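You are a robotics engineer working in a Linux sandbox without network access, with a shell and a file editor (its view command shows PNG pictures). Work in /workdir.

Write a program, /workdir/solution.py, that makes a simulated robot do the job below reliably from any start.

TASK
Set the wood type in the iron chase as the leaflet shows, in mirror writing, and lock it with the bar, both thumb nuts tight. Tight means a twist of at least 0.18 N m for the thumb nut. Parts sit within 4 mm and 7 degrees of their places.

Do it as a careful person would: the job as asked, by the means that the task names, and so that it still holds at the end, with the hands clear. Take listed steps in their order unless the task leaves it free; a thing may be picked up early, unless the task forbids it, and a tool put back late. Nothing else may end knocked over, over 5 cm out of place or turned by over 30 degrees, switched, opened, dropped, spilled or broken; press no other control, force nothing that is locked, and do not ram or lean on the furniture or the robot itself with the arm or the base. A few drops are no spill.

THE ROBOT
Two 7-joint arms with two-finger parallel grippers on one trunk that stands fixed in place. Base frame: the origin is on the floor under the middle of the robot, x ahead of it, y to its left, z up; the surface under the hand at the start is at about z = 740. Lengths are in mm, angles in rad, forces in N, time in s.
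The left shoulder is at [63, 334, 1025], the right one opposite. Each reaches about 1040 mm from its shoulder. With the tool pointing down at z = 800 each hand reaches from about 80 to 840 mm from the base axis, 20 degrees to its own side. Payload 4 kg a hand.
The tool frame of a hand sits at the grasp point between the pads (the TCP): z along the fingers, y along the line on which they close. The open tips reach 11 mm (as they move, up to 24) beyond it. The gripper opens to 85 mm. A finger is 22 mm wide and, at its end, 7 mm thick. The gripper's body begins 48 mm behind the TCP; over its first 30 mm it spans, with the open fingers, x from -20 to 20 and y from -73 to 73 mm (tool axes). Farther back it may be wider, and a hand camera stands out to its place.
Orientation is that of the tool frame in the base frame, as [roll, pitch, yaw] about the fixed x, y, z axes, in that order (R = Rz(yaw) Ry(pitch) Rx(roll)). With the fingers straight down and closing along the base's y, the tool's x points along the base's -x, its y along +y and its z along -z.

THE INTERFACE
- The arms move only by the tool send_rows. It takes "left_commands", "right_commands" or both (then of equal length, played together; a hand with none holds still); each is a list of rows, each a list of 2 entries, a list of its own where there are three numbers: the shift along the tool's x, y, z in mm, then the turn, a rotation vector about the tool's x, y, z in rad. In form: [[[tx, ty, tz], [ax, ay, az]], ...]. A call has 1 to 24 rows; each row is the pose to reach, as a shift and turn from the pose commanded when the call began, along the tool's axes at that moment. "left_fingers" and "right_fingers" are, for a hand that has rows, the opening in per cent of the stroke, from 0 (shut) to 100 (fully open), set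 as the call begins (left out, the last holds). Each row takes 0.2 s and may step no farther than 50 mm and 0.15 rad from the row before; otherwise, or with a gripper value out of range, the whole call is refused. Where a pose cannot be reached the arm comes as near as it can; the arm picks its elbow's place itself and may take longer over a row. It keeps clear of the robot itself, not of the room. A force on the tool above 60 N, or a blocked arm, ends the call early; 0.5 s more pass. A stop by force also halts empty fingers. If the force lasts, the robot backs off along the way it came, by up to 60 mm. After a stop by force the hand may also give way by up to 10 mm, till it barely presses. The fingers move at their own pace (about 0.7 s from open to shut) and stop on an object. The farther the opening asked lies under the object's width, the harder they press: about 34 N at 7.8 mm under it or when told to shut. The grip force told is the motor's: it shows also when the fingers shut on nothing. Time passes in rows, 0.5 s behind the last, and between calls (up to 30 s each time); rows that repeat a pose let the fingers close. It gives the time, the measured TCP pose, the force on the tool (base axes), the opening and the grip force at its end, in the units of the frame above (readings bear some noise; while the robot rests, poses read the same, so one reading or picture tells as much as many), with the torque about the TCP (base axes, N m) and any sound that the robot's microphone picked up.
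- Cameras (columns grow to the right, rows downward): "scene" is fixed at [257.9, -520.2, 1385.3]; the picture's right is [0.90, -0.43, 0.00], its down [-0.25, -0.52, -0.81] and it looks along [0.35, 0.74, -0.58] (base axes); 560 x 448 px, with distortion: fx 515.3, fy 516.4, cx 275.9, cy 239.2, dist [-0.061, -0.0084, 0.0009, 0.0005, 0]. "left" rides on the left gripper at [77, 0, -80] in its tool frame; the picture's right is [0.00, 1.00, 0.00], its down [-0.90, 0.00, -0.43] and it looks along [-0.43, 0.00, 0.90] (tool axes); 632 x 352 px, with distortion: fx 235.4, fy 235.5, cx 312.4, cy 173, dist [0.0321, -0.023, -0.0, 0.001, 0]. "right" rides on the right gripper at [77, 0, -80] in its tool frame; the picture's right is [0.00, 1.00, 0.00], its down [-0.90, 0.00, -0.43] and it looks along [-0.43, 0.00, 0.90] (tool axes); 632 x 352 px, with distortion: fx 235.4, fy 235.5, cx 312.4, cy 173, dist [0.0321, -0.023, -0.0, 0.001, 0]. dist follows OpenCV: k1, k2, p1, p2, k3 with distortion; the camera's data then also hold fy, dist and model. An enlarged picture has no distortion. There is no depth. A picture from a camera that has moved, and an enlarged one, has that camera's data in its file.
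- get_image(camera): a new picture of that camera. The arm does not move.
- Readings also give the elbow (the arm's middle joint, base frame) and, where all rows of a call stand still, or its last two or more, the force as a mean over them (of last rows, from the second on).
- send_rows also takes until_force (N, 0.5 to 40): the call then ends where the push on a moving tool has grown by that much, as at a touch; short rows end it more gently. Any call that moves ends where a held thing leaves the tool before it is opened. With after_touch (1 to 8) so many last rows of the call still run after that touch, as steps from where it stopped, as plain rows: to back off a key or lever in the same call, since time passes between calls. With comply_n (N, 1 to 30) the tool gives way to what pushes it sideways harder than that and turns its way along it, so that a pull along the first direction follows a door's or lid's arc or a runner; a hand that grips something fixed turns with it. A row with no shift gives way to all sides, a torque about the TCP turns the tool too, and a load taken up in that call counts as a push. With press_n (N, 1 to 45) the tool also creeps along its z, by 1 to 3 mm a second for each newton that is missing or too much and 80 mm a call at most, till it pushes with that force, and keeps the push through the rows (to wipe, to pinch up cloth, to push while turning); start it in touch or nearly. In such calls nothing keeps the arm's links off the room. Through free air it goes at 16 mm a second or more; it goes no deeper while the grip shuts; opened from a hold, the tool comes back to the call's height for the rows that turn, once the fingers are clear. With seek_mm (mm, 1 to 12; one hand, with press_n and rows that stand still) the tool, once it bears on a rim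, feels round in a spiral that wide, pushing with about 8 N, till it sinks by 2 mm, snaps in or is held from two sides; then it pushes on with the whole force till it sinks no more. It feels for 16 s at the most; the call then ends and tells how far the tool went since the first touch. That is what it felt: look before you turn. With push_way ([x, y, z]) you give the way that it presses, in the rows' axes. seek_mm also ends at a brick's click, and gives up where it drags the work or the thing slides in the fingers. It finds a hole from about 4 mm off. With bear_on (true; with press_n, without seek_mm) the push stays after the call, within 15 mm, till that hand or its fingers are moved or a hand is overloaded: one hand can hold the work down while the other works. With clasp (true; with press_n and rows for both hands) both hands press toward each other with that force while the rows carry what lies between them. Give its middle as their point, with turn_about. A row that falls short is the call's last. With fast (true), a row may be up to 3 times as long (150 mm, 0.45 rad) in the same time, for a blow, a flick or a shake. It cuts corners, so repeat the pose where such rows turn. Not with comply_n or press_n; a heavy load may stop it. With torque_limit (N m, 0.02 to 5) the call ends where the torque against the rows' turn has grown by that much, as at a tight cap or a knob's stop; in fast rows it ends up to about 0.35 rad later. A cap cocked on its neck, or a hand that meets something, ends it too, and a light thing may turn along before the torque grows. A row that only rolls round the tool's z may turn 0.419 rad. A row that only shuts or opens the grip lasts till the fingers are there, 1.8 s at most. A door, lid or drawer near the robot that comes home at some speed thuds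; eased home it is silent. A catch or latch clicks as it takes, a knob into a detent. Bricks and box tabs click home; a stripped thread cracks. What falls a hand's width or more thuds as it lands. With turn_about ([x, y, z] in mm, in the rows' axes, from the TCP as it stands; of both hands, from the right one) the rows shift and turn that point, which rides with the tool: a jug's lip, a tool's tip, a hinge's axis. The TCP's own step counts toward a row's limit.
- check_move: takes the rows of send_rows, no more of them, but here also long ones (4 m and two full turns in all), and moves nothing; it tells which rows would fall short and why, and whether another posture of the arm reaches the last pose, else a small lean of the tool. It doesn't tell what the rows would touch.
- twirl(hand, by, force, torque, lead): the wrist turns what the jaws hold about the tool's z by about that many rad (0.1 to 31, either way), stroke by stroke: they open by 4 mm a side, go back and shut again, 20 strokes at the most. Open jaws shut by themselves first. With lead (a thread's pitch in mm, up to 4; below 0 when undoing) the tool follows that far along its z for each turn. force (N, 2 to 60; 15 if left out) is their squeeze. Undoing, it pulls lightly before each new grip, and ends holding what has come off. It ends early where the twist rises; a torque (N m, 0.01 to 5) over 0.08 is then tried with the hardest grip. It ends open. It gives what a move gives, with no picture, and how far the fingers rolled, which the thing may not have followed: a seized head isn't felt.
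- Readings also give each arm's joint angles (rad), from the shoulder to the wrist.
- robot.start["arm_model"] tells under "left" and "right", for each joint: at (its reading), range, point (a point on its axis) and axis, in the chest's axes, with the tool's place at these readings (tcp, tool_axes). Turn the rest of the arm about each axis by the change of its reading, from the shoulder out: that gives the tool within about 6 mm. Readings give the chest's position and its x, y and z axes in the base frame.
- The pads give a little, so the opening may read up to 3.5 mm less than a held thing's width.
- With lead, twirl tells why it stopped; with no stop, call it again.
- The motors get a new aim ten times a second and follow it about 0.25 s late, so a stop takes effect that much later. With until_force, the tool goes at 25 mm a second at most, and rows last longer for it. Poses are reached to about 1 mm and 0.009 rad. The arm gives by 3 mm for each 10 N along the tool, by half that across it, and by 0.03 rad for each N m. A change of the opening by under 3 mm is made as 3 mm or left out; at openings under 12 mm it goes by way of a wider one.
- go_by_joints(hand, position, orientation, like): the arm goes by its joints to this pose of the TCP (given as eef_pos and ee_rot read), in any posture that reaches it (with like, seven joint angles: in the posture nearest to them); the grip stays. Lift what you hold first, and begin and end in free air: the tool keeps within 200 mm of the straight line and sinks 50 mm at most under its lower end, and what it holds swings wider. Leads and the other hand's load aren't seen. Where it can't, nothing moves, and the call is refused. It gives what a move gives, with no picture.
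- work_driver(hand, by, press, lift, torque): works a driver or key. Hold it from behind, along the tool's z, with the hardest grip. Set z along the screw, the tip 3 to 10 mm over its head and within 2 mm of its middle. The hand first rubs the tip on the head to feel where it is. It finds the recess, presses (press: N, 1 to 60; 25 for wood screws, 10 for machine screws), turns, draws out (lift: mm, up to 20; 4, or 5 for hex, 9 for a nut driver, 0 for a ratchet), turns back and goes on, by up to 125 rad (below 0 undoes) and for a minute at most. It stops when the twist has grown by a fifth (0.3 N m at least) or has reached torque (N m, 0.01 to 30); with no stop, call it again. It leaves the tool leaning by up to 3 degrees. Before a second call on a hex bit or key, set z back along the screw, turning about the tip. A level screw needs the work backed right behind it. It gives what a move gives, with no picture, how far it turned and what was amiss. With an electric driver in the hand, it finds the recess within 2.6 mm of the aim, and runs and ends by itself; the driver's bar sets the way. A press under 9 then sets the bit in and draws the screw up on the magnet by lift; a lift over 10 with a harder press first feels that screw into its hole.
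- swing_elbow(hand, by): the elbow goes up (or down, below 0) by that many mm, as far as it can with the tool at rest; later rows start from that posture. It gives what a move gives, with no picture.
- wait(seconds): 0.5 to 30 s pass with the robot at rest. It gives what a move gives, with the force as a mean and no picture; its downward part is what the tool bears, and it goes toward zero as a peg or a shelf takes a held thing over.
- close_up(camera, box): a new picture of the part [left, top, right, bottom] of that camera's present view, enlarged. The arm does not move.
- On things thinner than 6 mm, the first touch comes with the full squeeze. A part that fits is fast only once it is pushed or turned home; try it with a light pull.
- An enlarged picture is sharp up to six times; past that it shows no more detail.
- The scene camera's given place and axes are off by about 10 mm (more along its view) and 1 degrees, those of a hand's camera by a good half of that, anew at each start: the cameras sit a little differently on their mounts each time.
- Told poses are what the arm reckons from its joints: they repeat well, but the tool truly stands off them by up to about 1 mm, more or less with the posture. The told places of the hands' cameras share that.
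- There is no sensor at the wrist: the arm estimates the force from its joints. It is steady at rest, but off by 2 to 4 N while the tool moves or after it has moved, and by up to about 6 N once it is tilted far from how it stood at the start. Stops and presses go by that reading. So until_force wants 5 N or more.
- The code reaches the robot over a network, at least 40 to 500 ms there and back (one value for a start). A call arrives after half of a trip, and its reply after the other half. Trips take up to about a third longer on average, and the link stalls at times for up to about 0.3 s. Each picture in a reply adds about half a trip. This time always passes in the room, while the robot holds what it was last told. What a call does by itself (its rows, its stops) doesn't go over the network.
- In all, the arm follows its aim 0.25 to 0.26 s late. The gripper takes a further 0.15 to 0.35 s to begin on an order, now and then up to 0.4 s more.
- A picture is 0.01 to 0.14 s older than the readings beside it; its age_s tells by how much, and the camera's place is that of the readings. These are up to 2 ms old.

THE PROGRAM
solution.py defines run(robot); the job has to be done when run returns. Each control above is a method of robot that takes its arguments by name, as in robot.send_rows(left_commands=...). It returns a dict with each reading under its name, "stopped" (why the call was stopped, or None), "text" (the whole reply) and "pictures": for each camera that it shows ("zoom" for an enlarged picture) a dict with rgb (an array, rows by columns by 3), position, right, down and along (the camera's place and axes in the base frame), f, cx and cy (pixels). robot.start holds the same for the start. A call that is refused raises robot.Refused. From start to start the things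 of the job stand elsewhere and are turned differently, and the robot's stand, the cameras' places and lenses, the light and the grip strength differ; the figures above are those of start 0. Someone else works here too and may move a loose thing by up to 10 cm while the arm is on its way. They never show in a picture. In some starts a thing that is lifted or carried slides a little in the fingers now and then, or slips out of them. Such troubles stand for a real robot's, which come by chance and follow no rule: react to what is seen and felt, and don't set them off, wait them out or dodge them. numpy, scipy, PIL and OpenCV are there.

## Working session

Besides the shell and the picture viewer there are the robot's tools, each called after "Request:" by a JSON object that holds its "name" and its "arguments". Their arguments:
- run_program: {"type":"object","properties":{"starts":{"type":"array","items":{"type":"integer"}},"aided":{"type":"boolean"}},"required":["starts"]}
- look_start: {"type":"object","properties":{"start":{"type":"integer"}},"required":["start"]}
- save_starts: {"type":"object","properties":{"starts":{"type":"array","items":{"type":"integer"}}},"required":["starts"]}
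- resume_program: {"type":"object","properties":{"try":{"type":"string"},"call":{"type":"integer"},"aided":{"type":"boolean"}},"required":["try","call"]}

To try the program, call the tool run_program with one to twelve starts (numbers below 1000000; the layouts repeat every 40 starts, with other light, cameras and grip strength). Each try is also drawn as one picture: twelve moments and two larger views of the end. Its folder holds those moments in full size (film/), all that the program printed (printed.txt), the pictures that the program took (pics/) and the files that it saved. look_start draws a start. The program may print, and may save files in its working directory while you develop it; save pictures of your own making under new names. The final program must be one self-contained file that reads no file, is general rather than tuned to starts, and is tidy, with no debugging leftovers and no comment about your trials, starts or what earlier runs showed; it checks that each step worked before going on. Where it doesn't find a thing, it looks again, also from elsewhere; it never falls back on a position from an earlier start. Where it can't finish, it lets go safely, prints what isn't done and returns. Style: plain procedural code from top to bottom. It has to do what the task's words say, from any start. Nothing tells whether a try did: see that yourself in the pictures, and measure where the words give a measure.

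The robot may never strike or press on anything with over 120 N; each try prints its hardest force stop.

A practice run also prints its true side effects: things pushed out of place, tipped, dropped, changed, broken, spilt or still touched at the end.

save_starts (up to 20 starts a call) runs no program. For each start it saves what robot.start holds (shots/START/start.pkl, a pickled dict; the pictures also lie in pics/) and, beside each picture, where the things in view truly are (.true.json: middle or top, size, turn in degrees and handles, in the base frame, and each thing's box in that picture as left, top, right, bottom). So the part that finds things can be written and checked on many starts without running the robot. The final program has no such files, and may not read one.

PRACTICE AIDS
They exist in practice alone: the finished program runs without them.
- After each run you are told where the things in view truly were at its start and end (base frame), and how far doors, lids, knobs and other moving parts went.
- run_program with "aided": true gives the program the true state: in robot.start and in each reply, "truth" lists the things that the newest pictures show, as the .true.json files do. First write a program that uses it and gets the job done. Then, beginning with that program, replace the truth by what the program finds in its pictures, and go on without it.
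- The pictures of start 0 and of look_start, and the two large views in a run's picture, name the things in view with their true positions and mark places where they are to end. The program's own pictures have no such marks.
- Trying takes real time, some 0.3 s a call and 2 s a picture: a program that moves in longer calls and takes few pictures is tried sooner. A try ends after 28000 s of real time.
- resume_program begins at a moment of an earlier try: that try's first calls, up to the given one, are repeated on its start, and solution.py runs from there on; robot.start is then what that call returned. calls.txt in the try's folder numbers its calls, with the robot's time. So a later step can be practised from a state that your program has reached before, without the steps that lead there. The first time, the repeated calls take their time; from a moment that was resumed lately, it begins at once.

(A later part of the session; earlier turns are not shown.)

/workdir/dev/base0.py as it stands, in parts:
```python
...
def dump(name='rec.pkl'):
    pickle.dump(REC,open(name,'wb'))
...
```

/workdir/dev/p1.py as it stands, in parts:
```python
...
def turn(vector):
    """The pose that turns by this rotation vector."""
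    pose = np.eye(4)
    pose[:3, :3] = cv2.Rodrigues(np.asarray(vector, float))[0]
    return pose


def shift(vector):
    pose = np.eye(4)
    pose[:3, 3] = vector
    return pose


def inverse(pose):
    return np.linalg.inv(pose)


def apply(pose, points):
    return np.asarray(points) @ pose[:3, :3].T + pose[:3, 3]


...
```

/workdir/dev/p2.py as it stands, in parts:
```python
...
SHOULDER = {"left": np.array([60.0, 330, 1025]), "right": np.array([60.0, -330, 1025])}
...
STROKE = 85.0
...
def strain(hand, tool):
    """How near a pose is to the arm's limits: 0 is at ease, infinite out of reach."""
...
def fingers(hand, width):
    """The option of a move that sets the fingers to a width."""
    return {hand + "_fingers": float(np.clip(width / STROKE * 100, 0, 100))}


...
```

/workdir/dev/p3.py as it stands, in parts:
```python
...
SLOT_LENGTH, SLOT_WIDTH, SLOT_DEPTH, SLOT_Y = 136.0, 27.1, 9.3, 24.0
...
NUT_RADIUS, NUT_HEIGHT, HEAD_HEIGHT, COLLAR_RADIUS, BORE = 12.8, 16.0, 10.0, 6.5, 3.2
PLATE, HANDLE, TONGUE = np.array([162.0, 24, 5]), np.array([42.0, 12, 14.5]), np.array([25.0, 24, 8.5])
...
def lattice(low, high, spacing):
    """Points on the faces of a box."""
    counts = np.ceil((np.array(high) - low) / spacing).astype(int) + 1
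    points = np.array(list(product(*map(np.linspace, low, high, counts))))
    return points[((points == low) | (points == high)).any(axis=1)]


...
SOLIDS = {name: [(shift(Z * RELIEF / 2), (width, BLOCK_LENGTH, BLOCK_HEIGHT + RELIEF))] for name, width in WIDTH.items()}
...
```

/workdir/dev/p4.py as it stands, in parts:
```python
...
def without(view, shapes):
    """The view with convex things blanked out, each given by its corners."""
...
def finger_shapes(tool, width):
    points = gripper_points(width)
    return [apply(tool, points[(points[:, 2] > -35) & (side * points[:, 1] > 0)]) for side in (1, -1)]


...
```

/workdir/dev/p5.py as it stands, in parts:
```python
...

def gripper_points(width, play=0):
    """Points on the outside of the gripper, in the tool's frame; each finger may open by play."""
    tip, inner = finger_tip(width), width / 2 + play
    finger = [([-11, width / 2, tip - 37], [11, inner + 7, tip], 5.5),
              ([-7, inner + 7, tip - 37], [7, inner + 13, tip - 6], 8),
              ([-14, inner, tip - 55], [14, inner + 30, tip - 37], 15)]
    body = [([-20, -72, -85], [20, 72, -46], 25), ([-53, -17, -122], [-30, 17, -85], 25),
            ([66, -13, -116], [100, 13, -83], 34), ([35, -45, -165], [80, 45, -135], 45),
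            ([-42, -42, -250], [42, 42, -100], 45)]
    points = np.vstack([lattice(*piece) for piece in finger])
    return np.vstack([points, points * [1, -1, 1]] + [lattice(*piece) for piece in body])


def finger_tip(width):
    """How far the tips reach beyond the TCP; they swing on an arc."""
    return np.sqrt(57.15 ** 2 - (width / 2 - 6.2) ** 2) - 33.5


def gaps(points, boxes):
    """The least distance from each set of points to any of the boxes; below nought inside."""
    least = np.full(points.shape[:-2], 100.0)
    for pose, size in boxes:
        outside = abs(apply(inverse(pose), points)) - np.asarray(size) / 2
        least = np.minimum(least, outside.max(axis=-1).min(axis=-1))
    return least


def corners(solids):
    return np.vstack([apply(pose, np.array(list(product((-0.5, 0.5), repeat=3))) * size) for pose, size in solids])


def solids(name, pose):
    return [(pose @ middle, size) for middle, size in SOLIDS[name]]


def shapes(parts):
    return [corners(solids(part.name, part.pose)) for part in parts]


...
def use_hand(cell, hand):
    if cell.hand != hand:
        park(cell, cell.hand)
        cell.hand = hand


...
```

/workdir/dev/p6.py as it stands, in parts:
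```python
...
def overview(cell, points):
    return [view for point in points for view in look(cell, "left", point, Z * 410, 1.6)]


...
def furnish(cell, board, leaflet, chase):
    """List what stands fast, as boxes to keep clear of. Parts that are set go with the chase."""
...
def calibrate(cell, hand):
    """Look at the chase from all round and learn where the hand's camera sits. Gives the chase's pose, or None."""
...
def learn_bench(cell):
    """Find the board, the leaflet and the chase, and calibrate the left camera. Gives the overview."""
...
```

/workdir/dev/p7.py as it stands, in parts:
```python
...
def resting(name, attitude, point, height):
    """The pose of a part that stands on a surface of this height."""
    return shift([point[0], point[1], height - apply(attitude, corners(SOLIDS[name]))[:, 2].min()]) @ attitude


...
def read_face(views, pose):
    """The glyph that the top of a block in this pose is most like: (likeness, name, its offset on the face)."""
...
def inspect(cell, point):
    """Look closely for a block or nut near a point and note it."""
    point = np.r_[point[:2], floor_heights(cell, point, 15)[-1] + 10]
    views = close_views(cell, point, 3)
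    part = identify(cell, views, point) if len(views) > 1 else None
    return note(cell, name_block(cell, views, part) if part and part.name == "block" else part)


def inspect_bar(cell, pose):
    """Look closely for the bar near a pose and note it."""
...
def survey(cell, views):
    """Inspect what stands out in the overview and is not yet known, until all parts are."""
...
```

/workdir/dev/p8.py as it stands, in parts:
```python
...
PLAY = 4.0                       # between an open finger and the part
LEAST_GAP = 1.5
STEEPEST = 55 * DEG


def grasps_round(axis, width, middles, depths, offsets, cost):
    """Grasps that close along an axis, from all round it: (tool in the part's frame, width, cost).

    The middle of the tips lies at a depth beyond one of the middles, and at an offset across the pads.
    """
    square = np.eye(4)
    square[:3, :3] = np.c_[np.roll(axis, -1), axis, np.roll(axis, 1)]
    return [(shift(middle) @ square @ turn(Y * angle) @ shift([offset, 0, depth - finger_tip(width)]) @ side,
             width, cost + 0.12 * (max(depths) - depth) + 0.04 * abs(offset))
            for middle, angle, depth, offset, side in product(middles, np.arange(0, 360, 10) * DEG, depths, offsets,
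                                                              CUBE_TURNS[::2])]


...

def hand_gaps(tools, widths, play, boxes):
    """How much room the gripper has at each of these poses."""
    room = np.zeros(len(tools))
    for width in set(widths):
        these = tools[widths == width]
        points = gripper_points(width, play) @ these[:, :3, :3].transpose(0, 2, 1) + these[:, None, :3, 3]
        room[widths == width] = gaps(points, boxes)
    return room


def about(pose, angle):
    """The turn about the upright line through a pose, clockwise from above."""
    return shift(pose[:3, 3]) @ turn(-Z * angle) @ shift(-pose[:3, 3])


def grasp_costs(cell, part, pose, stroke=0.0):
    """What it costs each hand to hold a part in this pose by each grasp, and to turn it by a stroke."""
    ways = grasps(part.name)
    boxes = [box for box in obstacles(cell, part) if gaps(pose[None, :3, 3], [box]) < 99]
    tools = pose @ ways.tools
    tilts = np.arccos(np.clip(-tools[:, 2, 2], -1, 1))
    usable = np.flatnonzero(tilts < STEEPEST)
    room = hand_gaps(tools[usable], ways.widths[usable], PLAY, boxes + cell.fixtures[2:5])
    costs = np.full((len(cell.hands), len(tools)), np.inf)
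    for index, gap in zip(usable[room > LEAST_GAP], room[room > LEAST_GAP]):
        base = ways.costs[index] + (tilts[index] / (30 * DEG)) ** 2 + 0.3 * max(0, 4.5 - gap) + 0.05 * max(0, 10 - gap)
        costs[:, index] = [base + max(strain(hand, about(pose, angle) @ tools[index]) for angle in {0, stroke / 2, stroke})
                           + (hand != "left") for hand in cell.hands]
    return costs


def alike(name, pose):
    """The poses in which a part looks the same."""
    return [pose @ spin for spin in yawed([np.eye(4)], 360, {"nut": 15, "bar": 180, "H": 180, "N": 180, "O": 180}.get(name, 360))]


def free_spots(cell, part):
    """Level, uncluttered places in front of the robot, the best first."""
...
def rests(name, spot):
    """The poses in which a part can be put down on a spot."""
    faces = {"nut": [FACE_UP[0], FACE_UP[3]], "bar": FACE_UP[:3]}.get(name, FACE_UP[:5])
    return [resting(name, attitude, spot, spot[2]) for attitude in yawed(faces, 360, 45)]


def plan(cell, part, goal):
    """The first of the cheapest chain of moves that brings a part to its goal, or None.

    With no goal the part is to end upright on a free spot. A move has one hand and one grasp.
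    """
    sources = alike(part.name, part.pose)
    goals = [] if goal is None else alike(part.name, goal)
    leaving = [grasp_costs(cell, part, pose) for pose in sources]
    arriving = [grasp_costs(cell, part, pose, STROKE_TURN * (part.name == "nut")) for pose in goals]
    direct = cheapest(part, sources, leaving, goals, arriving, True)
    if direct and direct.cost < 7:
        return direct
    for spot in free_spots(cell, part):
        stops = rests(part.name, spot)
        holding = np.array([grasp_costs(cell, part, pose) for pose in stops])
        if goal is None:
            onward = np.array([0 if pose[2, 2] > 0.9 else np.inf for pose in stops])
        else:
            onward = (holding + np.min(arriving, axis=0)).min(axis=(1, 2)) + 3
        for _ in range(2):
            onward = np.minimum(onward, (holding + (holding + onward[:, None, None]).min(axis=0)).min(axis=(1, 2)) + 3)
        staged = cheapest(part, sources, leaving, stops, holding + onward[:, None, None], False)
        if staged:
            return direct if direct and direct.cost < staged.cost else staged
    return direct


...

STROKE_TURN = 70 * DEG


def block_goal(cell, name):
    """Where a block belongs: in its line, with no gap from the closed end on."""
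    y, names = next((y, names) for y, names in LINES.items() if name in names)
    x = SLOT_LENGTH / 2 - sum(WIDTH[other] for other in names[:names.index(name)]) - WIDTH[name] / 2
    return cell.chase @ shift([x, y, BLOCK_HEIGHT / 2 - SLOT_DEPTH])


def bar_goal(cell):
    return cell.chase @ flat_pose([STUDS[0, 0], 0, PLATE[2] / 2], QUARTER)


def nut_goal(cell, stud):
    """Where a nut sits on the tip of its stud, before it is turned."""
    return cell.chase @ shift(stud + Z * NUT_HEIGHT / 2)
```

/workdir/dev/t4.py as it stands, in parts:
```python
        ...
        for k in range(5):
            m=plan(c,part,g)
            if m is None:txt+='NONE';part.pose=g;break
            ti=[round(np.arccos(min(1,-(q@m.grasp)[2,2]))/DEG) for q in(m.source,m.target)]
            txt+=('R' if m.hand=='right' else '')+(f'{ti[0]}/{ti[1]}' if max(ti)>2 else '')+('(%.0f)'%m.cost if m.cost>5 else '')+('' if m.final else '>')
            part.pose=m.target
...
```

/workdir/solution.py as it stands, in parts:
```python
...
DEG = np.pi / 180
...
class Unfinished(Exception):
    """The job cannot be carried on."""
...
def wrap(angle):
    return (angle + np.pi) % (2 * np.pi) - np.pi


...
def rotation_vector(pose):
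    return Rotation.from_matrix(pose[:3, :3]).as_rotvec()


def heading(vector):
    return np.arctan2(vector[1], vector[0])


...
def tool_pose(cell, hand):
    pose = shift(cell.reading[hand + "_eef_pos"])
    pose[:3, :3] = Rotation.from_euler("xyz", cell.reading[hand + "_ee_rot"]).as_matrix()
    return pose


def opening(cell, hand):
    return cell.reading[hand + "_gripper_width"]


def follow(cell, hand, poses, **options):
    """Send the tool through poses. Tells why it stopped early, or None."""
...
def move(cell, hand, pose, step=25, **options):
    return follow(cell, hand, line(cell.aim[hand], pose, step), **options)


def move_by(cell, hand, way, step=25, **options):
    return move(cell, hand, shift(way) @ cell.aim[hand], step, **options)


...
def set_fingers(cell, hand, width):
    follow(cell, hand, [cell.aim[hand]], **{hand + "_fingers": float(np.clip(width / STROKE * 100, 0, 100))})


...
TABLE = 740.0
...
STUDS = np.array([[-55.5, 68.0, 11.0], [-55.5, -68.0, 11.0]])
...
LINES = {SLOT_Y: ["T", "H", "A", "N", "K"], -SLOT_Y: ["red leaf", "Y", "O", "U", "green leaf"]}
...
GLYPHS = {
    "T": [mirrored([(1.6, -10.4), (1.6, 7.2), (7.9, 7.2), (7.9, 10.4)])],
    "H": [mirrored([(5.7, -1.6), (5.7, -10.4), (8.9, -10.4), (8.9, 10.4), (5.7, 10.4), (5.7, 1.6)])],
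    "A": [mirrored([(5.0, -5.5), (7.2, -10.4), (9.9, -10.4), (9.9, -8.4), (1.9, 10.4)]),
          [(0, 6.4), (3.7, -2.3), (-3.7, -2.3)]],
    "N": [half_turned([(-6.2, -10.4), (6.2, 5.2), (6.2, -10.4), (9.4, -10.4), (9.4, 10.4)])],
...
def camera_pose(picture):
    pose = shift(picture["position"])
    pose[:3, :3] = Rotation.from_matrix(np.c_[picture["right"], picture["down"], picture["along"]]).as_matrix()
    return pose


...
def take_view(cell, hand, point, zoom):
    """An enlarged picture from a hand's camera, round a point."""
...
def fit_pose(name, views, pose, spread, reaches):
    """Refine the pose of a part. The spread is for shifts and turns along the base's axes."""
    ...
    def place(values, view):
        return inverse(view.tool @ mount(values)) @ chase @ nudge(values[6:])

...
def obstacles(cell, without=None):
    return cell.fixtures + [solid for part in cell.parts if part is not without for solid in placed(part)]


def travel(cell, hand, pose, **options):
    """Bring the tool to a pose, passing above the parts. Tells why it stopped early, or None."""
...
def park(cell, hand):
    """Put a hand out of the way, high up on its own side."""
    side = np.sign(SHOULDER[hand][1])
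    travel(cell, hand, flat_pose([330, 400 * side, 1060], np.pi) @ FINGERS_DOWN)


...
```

```bash
cd /workdir; python3 - <<'E'
p=open('dev/p5.py').read()
a=p.index("def gripper_points");b=p.index("def finger_tip")
p=p[:a]+'''@lru_cache(maxsize=64)
def gripper_points(width, play=0):
    """Points on the outside of the gripper, in the tool's frame; each finger may open by play."""
    tip, inner = finger_tip(width), width / 2 + play
    crank = 0.8 * (1 - 2 * inner / STROKE)
    knuckle = np.array([37 + 31.5 * np.cos(crank) + 4 * np.sin(crank), -86 + 33 * np.sin(crank)])
    link = np.linspace([inner + 32, tip - 51], knuckle, 4)
    finger = [([-11, width / 2, tip - 22], [11, inner + 7, tip], 5.5),
              ([-7, inner + 7, tip - 37], [7, inner + 13, tip - 6], 8),
              ([-14, inner, tip - 51], [14, inner + 30, tip - 37], 15)]
    body = [([-20, -42, -85], [20, 42, -48], 28), ([-53, -17, -122], [-30, 17, -85], 25),
            ([66, -13, -116], [100, 13, -83], 34), ([35, -45, -165], [80, 45, -135], 45),
            ([-42, -42, -250], [42, 42, -100], 50)]
    points = np.vstack([lattice(*piece) for piece in finger] + [np.c_[np.full(4, x), link] for x in (-16, 16)])
    return np.vstack([points, points * [1, -1, 1]] + [lattice(*piece) for piece in body])


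'''+p[b:]
a=p.index("def gaps");b=p.index("def corners")
p=p[:a]+'''def gaps(points, boxes):
    """The least distance from each set of points to any of the boxes, up to 100; below nought inside."""
    columns = np.float32(points.reshape(-1, 3).T, order="C")
    least = np.full(columns.shape[1], 100, np.float32)
    for pose, size in boxes:
        into = np.float32(inverse(pose))
        outside = abs(into[:3, :3] @ columns + into[:3, 3:]) - np.float32(size)[:, None] / 2
        least = np.minimum(least, outside.max(axis=0))
    return least.reshape(points.shape[:-1]).min(axis=-1)


'''.replace('np.float32(points.reshape(-1, 3).T, order="C")','np.ascontiguousarray(points.reshape(-1, 3).T, np.float32)')+p[b:]
open('dev/p5.py','w').write(p)
p=open('dev/p4.py').read()
p=p.replace("points = gripper_points(width)\n","points = gripper_points(round(width))\n")
open('dev/p4.py','w').write(p)

p=open('dev/p8.py').read()
a=p.index("def grasps_round");b=p.index("def hand_gaps")
p=p[:a]+'''def grasps_round(axis, middle, size, depths, offsets, cost=0):
    """Grasps on a box that close along an axis, from all round it: (tool in the part's frame, width, cost).

    The middle of the tips lies at a depth beyond the box's middle, and at an offset across the pads.
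    """
    square, width, ways = np.eye(4), float(axis @ size), []
    square[:3, :3] = np.c_[np.roll(axis, -1), axis, np.roll(axis, 1)]
    face = np.array(list(product(np.linspace(-0.47, 0.47, 16), [0], np.linspace(-0.47, 0.47, 16))))
    face = apply(square, face) * size + middle
    for angle, depth, offset in product(np.arange(0, 360, 10) * DEG, depths, offsets):
        tips = shift(middle) @ square @ turn(Y * angle) @ shift([offset, 0, depth])
        x, _, z = apply(inverse(tips), face).T
        touched = np.mean((abs(x) < 11) & (z < 0)) * np.prod(size) / width
        if touched > 55:
            ways += [(tips @ shift(-Z * finger_tip(width)) @ side, width, cost + 170 / touched + 0.03 * abs(offset))
                     for side in CUBE_TURNS[::2]]
    return ways


@lru_cache(maxsize=None)
def grasps(name):
    """All ways to hold a part, without those in which a finger would meet the part itself."""
    if name == "nut":
        head = np.array([14, 2 * NUT_RADIUS, HEAD_HEIGHT])
        ways = (grasps_round(Y, Z * (NUT_HEIGHT - HEAD_HEIGHT) / 2, head, (1, 3, 5), (0,))
                + grasps_round(Z, 0 * Z, np.array([12, 12, NUT_HEIGHT]), (1, 3, 5), (0,), 2))
    elif name == "bar":
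        handle, sideways = Z * (PLATE[2] + HANDLE[2]) / 2, (-10, -8, -6, 0, 6, 8, 10)
        tongues = TONGUE + X * 2 * SLOT_Y
        ways = (grasps_round(Y, handle, HANDLE, (0, 2, 4), (0,))
                + grasps_round(X, handle, HANDLE, (-4, -2, 0, 2, 4), sideways)
                + grasps_round(X, -Z * (PLATE[2] + TONGUE[2]) / 2, tongues, (0, 3), (-11, -9, 9, 11), 2)
                + [way for x in (-53, 53) for way in grasps_round(Z, X * x, np.r_[22, PLATE[1:]], (0, 3), (0,), 3)])
    else:
        size = np.array(SOLIDS[name][0][1])
        ways = [way for axis in (X, Y, Z)
                for way in grasps_round(axis, 0 * Z, size, (-6, -3.5, -1.5, 1.5), (-7, -3.5, 0, 3.5, 7))]
    tools, widths, costs = map(np.array, zip(*ways))
    free = hand_gaps(tools, widths + 2 * PLAY, 0, SOLIDS[name]) > LEAST_GAP
    return Record(tools=tools[free], widths=widths[free], costs=costs[free])


'''+p[b:]
p=p.replace('''def grasp_costs(cell, part, pose, stroke=0.0):''','''def grasp_costs(cell, part, pose, stroke=0.0, skew=np.eye(4)):''').replace("tools = pose @ ways.tools\n","tools = pose @ ways.tools @ skew\n")
p=p.replace("if gaps(pose[None, :3, 3], [box]) < 99]","if gaps(pose[None, :3, 3], [box]) < 99]")
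a=p.index("def plan(");b=p.index("STROKE_TURN = ")
p=p[:a]+'''def plan(cell, part, goal, skews=SQUARELY):
    """The first of the cheapest chain of moves that brings a part to its goal, or None.

    With no goal the part is to end upright on a free spot. A move has one hand and one grasp.
    """
    sources = list(product(alike(part.name, part.pose), skews))
    leaving = np.array([grasp_costs(cell, part, pose, skew=skew) for pose, skew in sources])
    if np.isinf(leaving).all():
        return None
    direct, ending = None, None
    if goal is not None:
        goals = alike(part.name, goal)
        ending = np.array([grasp_costs(cell, part, pose, STROKE_TURN * (part.name == "nut")) for pose in goals])
        direct = cheapest(part, sources, leaving, goals, ending, True)
    if direct and direct.cost < 9:
        return direct
    for spot in free_spots(cell, part):
        stops = rests(part.name, spot)
        holding = np.array([grasp_costs(cell, part, pose) for pose in stops])
        if goal is None:
            onward = np.array([0 if pose[2, 2] > 0.9 else np.inf for pose in stops])
        else:
            onward = (holding + ending.min(axis=0)).min(axis=(1, 2)) + 2
        for _ in range(2):
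            onward = np.minimum(onward, (holding + (holding + onward[:, None, None]).min(axis=0)).min(axis=(1, 2)) + 2)
        staged = cheapest(part, sources, leaving, stops, holding + onward[:, None, None], False)
        if staged:
            return direct if direct and direct.cost < staged.cost else staged
    return direct


def cheapest(part, sources, leaving, targets, arriving, final):
    """The cheapest single move from one of the sources to one of the targets, or None."""
    total = leaving.min(axis=0) + arriving.min(axis=0)
    hand, index = np.unravel_index(total.argmin(), total.shape)
    if total[hand, index] == np.inf:
        return None
    (source, skew), ways = sources[leaving[:, hand, index].argmin()], grasps(part.name)
    return Record(name=part.name, hand=list(SHOULDER)[hand], grasp=ways.tools[index], width=ways.widths[index],
                  source=source, skew=skew, target=targets[arriving[:, hand, index].argmin()], final=final,
                  cost=total[hand, index])


'''+p[b:].replace("STROKE_TURN = 70 * DEG\n\n\n","")
p=p.replace("STEEPEST = 55 * DEG\n","""STEEPEST = 55 * DEG
STROKE_TURN = 70 * DEG           # a nut must take this much turning before it is let go
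SQUARELY = [np.eye(4)]
ASKEW = [shift(Z * 20) @ turn(axis * 10 * DEG) @ shift(-Z * 20) for axis in (X, -X, Z, -Z)]
""")
open('dev/p8.py','w').write(p)
p=open('dev/t4.py').read()
p=p.replace("m=plan(c,part,g)","m=plan(c,part,g)\n            if m is None:m=plan(c,part,g,ASKEW);txt+='skew'").replace("if max(ti)>2 else","if max(ti)>22 else").replace("m.cost>5","m.cost>7")
open('dev/t4.py','w').write(p)
E
export OMP_NUM_THREADS=1 OPENBLAS_NUM_THREADS=1; timeout 550 python3 dev/t4.py "range(0,30,2)" > /tmp/a.txt 2>&1 & timeout 550 python3 dev/t4.py "range(1,30,2)" > /tmp/b.txt 2>&1; wait; cat /tmp/a.txt /tmp/b.txt | sort -n
```

```text
0  7
1 H:30/30(8) Y:(17)>50/40(12)> O:R(9) gr:(7)> 32
2 Y:R(9)> O:R gr:R 11
3 Y:(9)> 11
4 K:R(10)> Y:R 13
5 U:50/40(12)> gr:30/30(9)> 22
6 N:R(9)> U:25/0 ba:skew(21)>50/40(11) 15
7 Y:21/40(10)> 13
8 N:R Y:40/50(14)> O:R gr:(17)>50/40(11)> 27
9 A:6/30(8)> gr:50/40(12)> 20
10 O:(8)> U:(7)> 20
11 re:> 13
12 T:(16)>40/50(11) H:R 18
13 H:R N:R(7) 3
14 U:31/0 gr:> 10
15 H:R(7) 4
16 A:40/50(11)> 12
17 H:(16)>40/50(11) N:(14)>40/50(10) gr:17/30(9)> 39
18 O:(16)>50/40(12)> 19
19 N:(16)>40/50(10) 19
20 T:> U:(16)>40/50(11) 24
21 nu:(19)>50/40(9) 8
22  4
23 O:R(8) U:skewNONE 4
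24 Y:R 4
25 H:R A:R Y:40/50(12)> 10
26 N:30/30 O:40/40(9) nu:35/30 4
27 re:27/40(9)> nu:34/0(16)>50/40(9) 12
28  4
29 T:R30/30(9) re:(8)> Y:R(9)> 17
```

```bash
cd /workdir; cat >> dev/t4.py <<'E'
    if len(sys.argv)>2:
        print([(t['name'],t['centre'],t['yaw']) for t in T if 'letter u' in t['name'] or 'chase' in t['name']])
        u=[t for t in T if 'letter u' in t['name']][0]
        print([(t['name'],t['centre'],t['yaw']) for t in T if np.linalg.norm(np.subtract(t['centre'],u['centre']))<100])
E
python3 dev/t4.py "[23]" x
```

```text
23 O:R(8) U:skewNONE 6
[('iron chase', [645.0, 81.0, 763.0], -88.0), ('letter u block', [826.0, 267.0, 752.0], 22.0)]
[('letter a block', [747.0, 243.0, 761.0], -61.0), ('letter u block', [826.0, 267.0, 752.0], 22.0)]
```

View /workdir/shots/23/pics/000_scene.png

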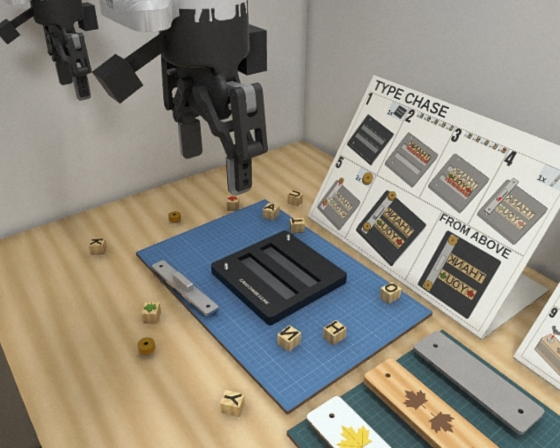

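```bash
cd /workdir; cat > dev/p9.py <<'E'


# ---------------------------------------------------------------- picking up and putting down

TOUCH = 8                        # N
TWIST = 0.3                      # N m
THREAD_PITCH = 1.0


def forget(cell, part):
    cell.parts = [known for known in cell.parts if known is not part]


def find(cell, name):
    """The loose part of this name, or else a block that has yet to show its glyph. Looks again if there is none."""
    for offset in ([0, 0, 0], [-40, 50, 20], [30, -50, 40], None):
        for wanted in [name] + ["block"] * (name in GLYPHS):
            loose = [part for part in cell.parts if part.name == wanted and not part.in_place]
            if loose:
                return loose[-1]
        if offset is not None:
            views = overview(cell, [point + offset for point in LOOKOUTS])
            cell.parts = [part for part in cell.parts if part.in_place or still_there(views, part)]
            survey(cell, views)
    raise Unfinished(f"the {name} part cannot be found")


def still_there(views, part):
    return fit_pose(part.name, views, part.pose, [1.5, 1.5, 1, 0, 0, 1], [3, 2])[1] > 0.3


def holds(cell, job):
    return job.width - 4.5 < opening(cell, job.hand) < job.width + 4.5 and opening(cell, job.hand) > 1.2


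def back_off(cell, hand):
    """Draw the open fingers out along their length."""
    move(cell, hand, cell.aim[hand] @ shift(-Z * 25), 12)


def let_go(cell, job):
    set_fingers(cell, job.hand, job.width + 2 * PLAY)
    back_off(cell, job.hand)


def pick(cell, part, job):
    """Look at a part once more, grip it and lift it. Tells whether it is in the hand."""
    hand, tool = job.hand, job.source @ job.grasp @ job.skew
    use_hand(cell, hand)
    stopped = travel(cell, hand, shift(Z * 15) @ tool @ shift(-Z * 25), **fingers(hand, job.width + 2 * PLAY))
    forget(cell, part)
    view = take_view(cell, hand, part.pose[:3, 3], 1.2 if part.name == "bar" else 2.5)
    pose, match = fit_pose(part.name, [view], job.source, [3, 3, 0.5, 0.5, 0.5, 2], [3, 2.2, 1.5, 1.2])
    LOG("pick", part.name, hand, pose[:3, 3] - job.source[:3, 3], match=match, view=(view, part.name, pose))
    if stopped or match < 0.3:
        return False
    tool = pose @ job.grasp @ job.skew
    move(cell, hand, tool @ shift(-Z * 25), 15)
    if move(cell, hand, tool, 3, until_force=TOUCH):
        back_off(cell, hand)
        return False
    set_fingers(cell, hand, 0)
    if not holds(cell, job):
        let_go(cell, job)
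        return False
    move_by(cell, hand, Z * 40, 10)
    return holds(cell, job)


def carry(cell, job, pose):
    """Bring the held part to a pose. Tells whether it is still in the hand."""
    load = corners(solids(job.name, inverse(job.grasp)))
    for _ in range(2):
        if not travel(cell, job.hand, pose @ job.grasp, load) or not holds(cell, job):
            break
    return holds(cell, job)


def see_grip(cell, job):
    """Measure how the part sits in the fingers and correct the grasp. Gives the view, or None."""
    point = (tool_pose(cell, job.hand) @ inverse(job.grasp))[:3, 3]
    view = take_view(cell, job.hand, point, 1.2 if job.name == "bar" else 1.7)
    for slips in ([(0, 0, 0)], product((-5, 0, 5), (-4, 0, 4, 8), (-14, 0, 14))):
        starts = [view.tool @ shift([x, 0, 20 + z]) @ turn(Y * pitch * DEG) @ shift(-Z * 20) @ inverse(job.grasp)
                  for x, z, pitch in slips]
        pose, match = max((fit_pose(job.name, [view], start, [4, 0.6, 1.5, 0.6, 6, 0.6], [3, 2, 1.4, 1], view.tool)
                           for start in starts), key=lambda fit: fit[1])
        if match > 0.5:
            break
    LOG("grip", job.name, apply(inverse(view.tool), pose[:3, 3]) - inverse(job.grasp)[:3, 3],
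        rotation_vector(inverse(view.tool) @ pose @ job.grasp) / DEG, match=match, view=(view, job.name, pose))
    if match < 0.3:
        return None
    job.grasp = inverse(pose) @ view.tool
    return without(view, [corners(solids(job.name, pose))])


def see_chase(cell, view):
    """Correct the chase's pose from a close view. Tells whether it is there."""
    view = without(view, shapes([part for part in cell.parts if part.name != "bar"]))
    view = without(view, [corners([solid]) for part in cell.parts if part.name == "bar"
                          for solid in solids("bar", part.pose)])
    chase, match = fit_pose("chase", [view], cell.chase, [2, 2, 0, 0, 0, 0.5], [3.5, 2.2, 1.4, 1])
    LOG("chase", apply(inverse(cell.chase), chase[:3, 3]), wrap(heading(chase[:3, 0]) - heading(cell.chase[:3, 0])) / DEG,
        match=match, view=(view, "chase", chase))
    if match > 0.3:
        furnish(cell, cell.board, cell.leaflet, chase)
    return match > 0.3


def put_down(cell, job, pose):
    """Put the held part on a free spot and see how it lies."""
    if carry(cell, job, shift(Z * 30) @ pose):
        see_grip(cell, job)
        move(cell, job.hand, shift(Z * 12) @ pose @ job.grasp, 10)
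        move(cell, job.hand, pose @ job.grasp, 2, until_force=TOUCH - 2)
    let_go(cell, job)
    if job.name == "bar":
        inspect_bar(cell, pose)
    else:
        inspect(cell, pose[:3, 3])


def put_aside(cell, job):
    """Put the held part back where it came from, or on a free spot if that was on the chase."""
    pose = job.source
    if pose[2, 3] > cell.chase[2, 3]:
        spots = free_spots(cell, Record(name=job.name))
        if spots:
            pose = resting(job.name, turn(Z * heading(job.target[:3, 0])), spots[0], spots[0][2])
    put_down(cell, job, pose)


def lower(cell, job, pose):
    """Lower the held part to a pose till it meets something. Tells how far above the pose it stays."""
    tool = pose @ job.grasp
    move(cell, job.hand, shift(Z * (cell.aim[job.hand][2, 3] - tool[2, 3] - 2)) @ tool, 3)
    stopped = move(cell, job.hand, tool, 1.5, until_force=TOUCH)
    LOG("lower", tool_pose(cell, job.hand)[:3, 3] - tool[:3, 3], cell.reading[job.hand + "_wrist_force"], stopped)
    return tool_pose(cell, job.hand)[2, 3] - tool[2, 3]


def seat_block(cell, job, goal):
    """Lower a block into its slot, short of its neighbour, and slide it home."""
    for across in (0, 0.7, -0.7, 1.4, -1.4):
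        entry = shift(apply(cell.chase, [-3.5, across, 0.6]) - cell.chase[:3, 3]) @ goal
        if lower(cell, job, entry) < 3:
            stopped = move_by(cell, job.hand, cell.chase[:3, 0] * 5.5, 0.8, until_force=TOUCH - 1)
            LOG("slide", apply(inverse(goal), (tool_pose(cell, job.hand) @ inverse(job.grasp))[:3, 3]),
                cell.reading[job.hand + "_wrist_force"], stopped)
            return holds(cell, job)
        move_by(cell, job.hand, Z * 6, 3)
        if not holds(cell, job):
            break
    return False


def seat_bar(cell, job, goal):
    """Lower the bar over the studs and into the slots."""
    for x, y in ((0, 0), (-1, 0), (1, 0), (0, 1.2), (0, -1.2)):
        if lower(cell, job, shift(apply(cell.chase, [x, y, -1]) - cell.chase[:3, 3]) @ goal) < 2.5:
            return holds(cell, job)
        move(cell, job.hand, shift(Z * 15) @ goal @ job.grasp, 3)
        if not holds(cell, job):
            break
    return False


# ---------------------------------------------------------------- the thumb nuts

def room_to_turn(cell, hand, tool, nut, sense, most):
    """How far the tool can be turned about a nut, clockwise for sense 1, with the fingers open."""
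    points, boxes, angle = gripper_points(2 * NUT_RADIUS, PLAY), obstacles(cell), 0.0
    while angle < most:
        pose = about(nut, sense * (angle + 10 * DEG)) @ tool
        if strain(hand, pose) == np.inf or gaps(apply(pose, points), boxes) < 0.5:
            break
        angle += 10 * DEG
    return angle


def turn_about_nut(cell, hand, nut, angle, lead=0.0, **options):
    """Turn the tool about a nut's axis, following the thread. Gives how far it turned and why it stopped."""
    start = cell.aim[hand]
    angles = np.linspace(0, angle, int(abs(angle) / (0.08 if options else 0.14)) + 2)[1:]
    stopped = follow(cell, hand, [shift(-Z * lead * a / (2 * np.pi)) @ about(nut, a) @ start for a in angles], **options)
    return -rotation_vector(cell.aim[hand] @ inverse(start))[2], stopped


def start_nut(cell, job, goal):
    """Set a nut on its stud and turn it till a light pull shows that the thread has taken."""
    hand = job.hand
    for x, y in ((0, 0), (0, 0), (1, 0), (-1, 0), (0, 1), (0, -1)):
        nut = shift([x, y, 0]) @ goal
        lower(cell, job, shift(-Z * 2.5) @ nut)
        stroke = room_to_turn(cell, hand, cell.aim[hand], nut, 1, 110 * DEG)
        turned, stopped = turn_about_nut(cell, hand, nut, stroke, THREAD_PITCH, torque_limit=TWIST)
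        pressed = cell.aim[hand]
        taken = move_by(cell, hand, Z * 7, 1, until_force=TOUCH + 6)
        LOG("start", turned / DEG, stopped, taken, cell.aim[hand][2, 3] - pressed[2, 3], opening(cell, hand),
            cell.reading[hand + "_wrist_force"])
        if not holds(cell, job):
            return False
        if taken:
            move(cell, hand, shift(Z) @ pressed, 2)
            return True
        move(cell, hand, shift(Z * 8) @ goal @ job.grasp)
    return False


def tighten(cell, job, nut):
    """Run a nut down stroke by stroke until it stops the hand again and again. Tells whether it did."""
    hand, total, stops = job.hand, 0.0, 0
    while total < 9 * 2 * np.pi and stops < 3:
        set_fingers(cell, hand, job.width + 2 * PLAY)
        turn_about_nut(cell, hand, nut, -room_to_turn(cell, hand, cell.aim[hand], nut, -1, (30 if stops else 120) * DEG))
        stroke = room_to_turn(cell, hand, cell.aim[hand], nut, 1, 120 * DEG)
        set_fingers(cell, hand, 0)
        if not holds(cell, job) or stroke < 20 * DEG:
            return False
        before = cell.reading[hand + "_moment"]
        turned, stopped = turn_about_nut(cell, hand, nut, stroke, THREAD_PITCH, torque_limit=TWIST)
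        LOG("stroke", turned / DEG, total / 2 / np.pi, before, cell.reading[hand + "_moment"], cell.reading[hand + "_wrist_force"],
            cell.reading[hand + "_eef_pos"], opening(cell, hand), bool(stopped))
        total, stops = total + max(turned, 10 * DEG), (stops + 1) * bool(stopped)
    return stops >= 3


def seat_nut(cell, job, goal):
    return start_nut(cell, job, goal) and tighten(cell, job, goal)


# ---------------------------------------------------------------- the job

def sits_right(cell, view, name, goal):
    """Whether a view shows a part of this name in its place. If so, it is noted."""
    goal = max(alike(name, goal), key=lambda pose: pose[0, 0])
    pose, match = fit_pose(name, [view], goal, [3, 3, 2, 3, 3, 3], [3, 2, 1.4, 1])
    error = inverse(goal) @ pose
    LOG("sits", name, error[:3, 3], rotation_vector(error) / DEG, match=match, view=(view, name, pose))
    if match < 0.3 or np.linalg.norm(error[:3, 3]) > 2.5 or np.linalg.norm(rotation_vector(error)) > 5 * DEG:
        return False
    return name not in GLYPHS or read_face([view], pose)[1] == name


def install(cell, job, goal_of):
    """Put the held part in its place on the chase and check it. Tells whether it sits there."""
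    name, hand = job.name, job.hand
    from_chase = inverse(cell.chase) @ job.target
    hover = {"nut": 14, "bar": 26}.get(name, 28)
    if not carry(cell, job, shift(Z * hover) @ job.target):
        return False
    view = see_grip(cell, job)
    if view is None or not see_chase(cell, view):
        put_aside(cell, job)
        if view is not None:
            learn_bench(cell)
        return False
    seat = {"nut": seat_nut, "bar": seat_bar}.get(name, seat_block)
    seated = seat(cell, job, cell.chase @ from_chase)
    if not seated and holds(cell, job):
        move_by(cell, hand, Z * 30, 5, until_force=2 * TOUCH)
        put_aside(cell, job)
        return False
    let_go(cell, job)
    final = shift(-Z * (name == "nut") * (STUDS[0, 2] - PLATE[2])) @ goal_of()
    move_by(cell, hand, Z * 20, 10, **fingers(hand, 60))
    view = take_view(cell, hand, final[:3, 3], 1.2 if name == "bar" else 2)
    if not (seated and sits_right(cell, view, name, final)):
        return False
    cell.parts.append(Record(name=name, pose=final, in_place=True))
    return True


def set_part(cell, name, goal_of):
    """Bring a part to its place, by way of free spots where one move won't do it."""
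    for _ in range(14):
        part = find(cell, name)
        goal = goal_of() if part.name == name else None
        job = plan(cell, part, goal) or plan(cell, part, goal, ASKEW)
        LOG("plan", name, part.name, part.pose[:3, 3], job and (job.hand, job.final, round(job.cost, 1), job.width))
        if job is None:
            raise Unfinished(f"there is no way to take the {name} part")
        if not pick(cell, part, job):
            continue
        if not job.final:
            put_down(cell, job, job.target)
        elif install(cell, job, goal_of):
            return
    raise Unfinished(f"the {name} part would not go to its place")


def run(robot):
    cell = Record(robot=robot, reading=robot.start, hand="right", hands=list(SHOULDER), parts=[])
    cell.aim = {hand: tool_pose(cell, hand) for hand in SHOULDER}
    cell.told_mount = {hand: inverse(cell.aim[hand]) @ camera_pose(robot.start["pictures"][hand]) for hand in SHOULDER}
    cell.mount = dict(cell.told_mount)
    cell.fixtures = [(shift([600, 0, TABLE - 50]), (2000, 2000, 200))]
    views = learn_bench(cell)
    if calibrate(cell, "right") is None:
        cell.hands.remove("right")
    survey(cell, views)
    LOG("survey", cell.hands, [(p.name, round(p.match, 2)) for p in cell.parts])
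    for name in [name for names in LINES.values() for name in names]:
        set_part(cell, name, lambda: block_goal(cell, name))
    set_part(cell, "bar", lambda: bar_goal(cell))
    for stud in STUDS:
        set_part(cell, "nut", lambda: nut_goal(cell, stud))
    park(cell, cell.hand)
E
cat > dev/log.py <<'E'


import pickle, time as _time
np.set_printoptions(precision=2, suppress=True, linewidth=200)
_N = [0]; _CELL = [None]; _LOGF = [None]
_command = command
def command(cell, control, **arguments):
    _CELL[0] = cell
    r = _command(cell, control, **arguments)
    extra = [l for l in r['text'].split('\n') if 'sound' in l or 'thud' in l or 'left the tool' in l]
    if r['stopped'] and not ('until_force' in arguments or 'torque_limit' in arguments) or extra:
        LOG('EVENT', control, r['stopped'], extra)
    return r
def LOG(*a, match=None, view=None):
    if _LOGF[0] is None: _LOGF[0] = open('log.txt', 'w')
    tag = ''
    if view is not None:
        v, name, pose = view
        im = np.clip(np.nan_to_num(v.image), 0, 255).astype(np.uint8)
        pickle.dump((dict(vars(v), image=v.image.astype(np.float16)), name, pose), open('v%03d.pkl' % _N[0], 'wb'))
        tag = '#%d' % _N[0]; _N[0] += 1
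    t = _CELL[0].reading['time'] if _CELL[0] else 0
    print('%.0f' % t, *[('%.2f' % x if isinstance(x, float) else x) for x in a], '' if match is None else 'm%.2f' % match, tag, file=_LOGF[0], flush=True)
_inspect = note
def note(cell, part):
    r = _inspect(cell, part)
    LOG('note', part and (part.name, part.pose[:3, 3].round(1), round(np.arccos(min(1, part.pose[2, 2])) / DEG), round(part.match, 2)), r)
    return r
E
cat > dev/build.sh <<'E'
cd /workdir; cat dev/p[0-9].py dev/log.py "$@" > solution.py; python3 -c "import solution"; rm -rf __pycache__
E
sh dev/build.sh
```

```text
(no output)
```

Request:
{"name": "run_program", "arguments": {"starts": [2]}}

```text
start 2: the program crashed; ended at 903 s after 592 calls; force stops 0; side effects: none; picture: runs/017_start2/film.png
truly, at the start (base frame, mm): iron chase middle [635.0, 60.0, 763.0], turned -90.0 degrees; letter t block middle [528.0, 374.0, 752.0], turned -100.0 degrees; letter h block middle [365.0, 29.0, 752.0], turned 99.0 degrees; letter a block middle [577.0, 276.0, 761.0], turned 127.0 degrees; letter n block middle [484.0, -104.0, 761.0], turned -139.0 degrees; letter k block middle [684.0, 254.0, 761.0], turned -79.0 degrees; red leaf block middle [748.0, 306.0, 752.0], turned -159.0 degrees; letter y block middle [760.0, -138.0, 761.0], turned 61.0 degrees; letter o block middle [772.0, -48.0, 761.0], turned 19.0 degrees; letter u block middle [498.0, 230.0, 761.0], turned -105.0 degrees; green leaf block middle [694.0, -112.0, 761.0], turned 112.0 degrees; locking bar middle [482.0, 81.0, 763.0], turned -158.0 degrees; thumb nut middle [753.0, 169.0, 757.0], turned -102.0 degrees; thumb nut middle [649.0, -119.0, 757.0], turned -175.0 degrees; blue project board middle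 [625.0, 60.0, 744.0], turned -90.0 degrees; yellow leaf blotter middle [527.0, -263.0, 763.0], turned -90.0 degrees
truly, at the end (base frame, mm): iron chase middle [626.0, 67.0, 763.0], turned -85.0 degrees; letter t block middle [656.0, 11.0, 769.0], turned -85.0 degrees; letter h block middle [654.0, 32.0, 769.0], turned 95.0 degrees; letter a block middle [651.0, 55.0, 769.0], turned -85.0 degrees; letter n block middle [649.0, 78.0, 769.0], turned -85.0 degrees; letter k block middle [647.0, 101.0, 769.0], turned -85.0 degrees; red leaf block middle [607.0, 8.0, 769.0], turned -85.0 degrees; letter y block middle [605.0, 31.0, 769.0], turned -85.0 degrees; letter o block middle [604.0, 52.0, 769.0], turned 95.0 degrees; letter u block middle [601.0, 73.0, 769.0], turned -84.0 degrees; green leaf block middle [599.0, 95.0, 769.0], turned -85.0 degrees; locking bar middle [622.0, 122.0, 772.0], turned -84.0 degrees; thumb nut middle [689.0, 128.0, 785.0], turned -155.0 degrees; thumb nut middle [649.0, -118.0, 757.0], turned -173.0 degrees; blue project board middle [625.0, 60.0, 744.0], turned -90.0 degrees; type leaflet middle [916.0, 73.0, 873.0], turned -88.0 degrees
Traceback (most recent call last):
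  File "solution.py", line 1462, in run
    set_part(cell, "nut", lambda: nut_goal(cell, stud))
    ~~~~~~~~^^^^^^^^^^^^^^^^^^^^^^^^^^^^^^^^^^^^^^^^^^^
  File "solution.py", line 1442, in set_part
    elif install(cell, job, goal_of):
         ~~~~~~~^^^^^^^^^^^^^^^^^^^^
  File "solution.py", line 1411, in install
    learn_bench(cell)
    ~~~~~~~~~~~^^^^^^
  File "solution.py", line 732, in learn_bench
    raise Unfinished("the chase on its board was not found")
<run_path>.Unfinished: the chase on its board was not found
```

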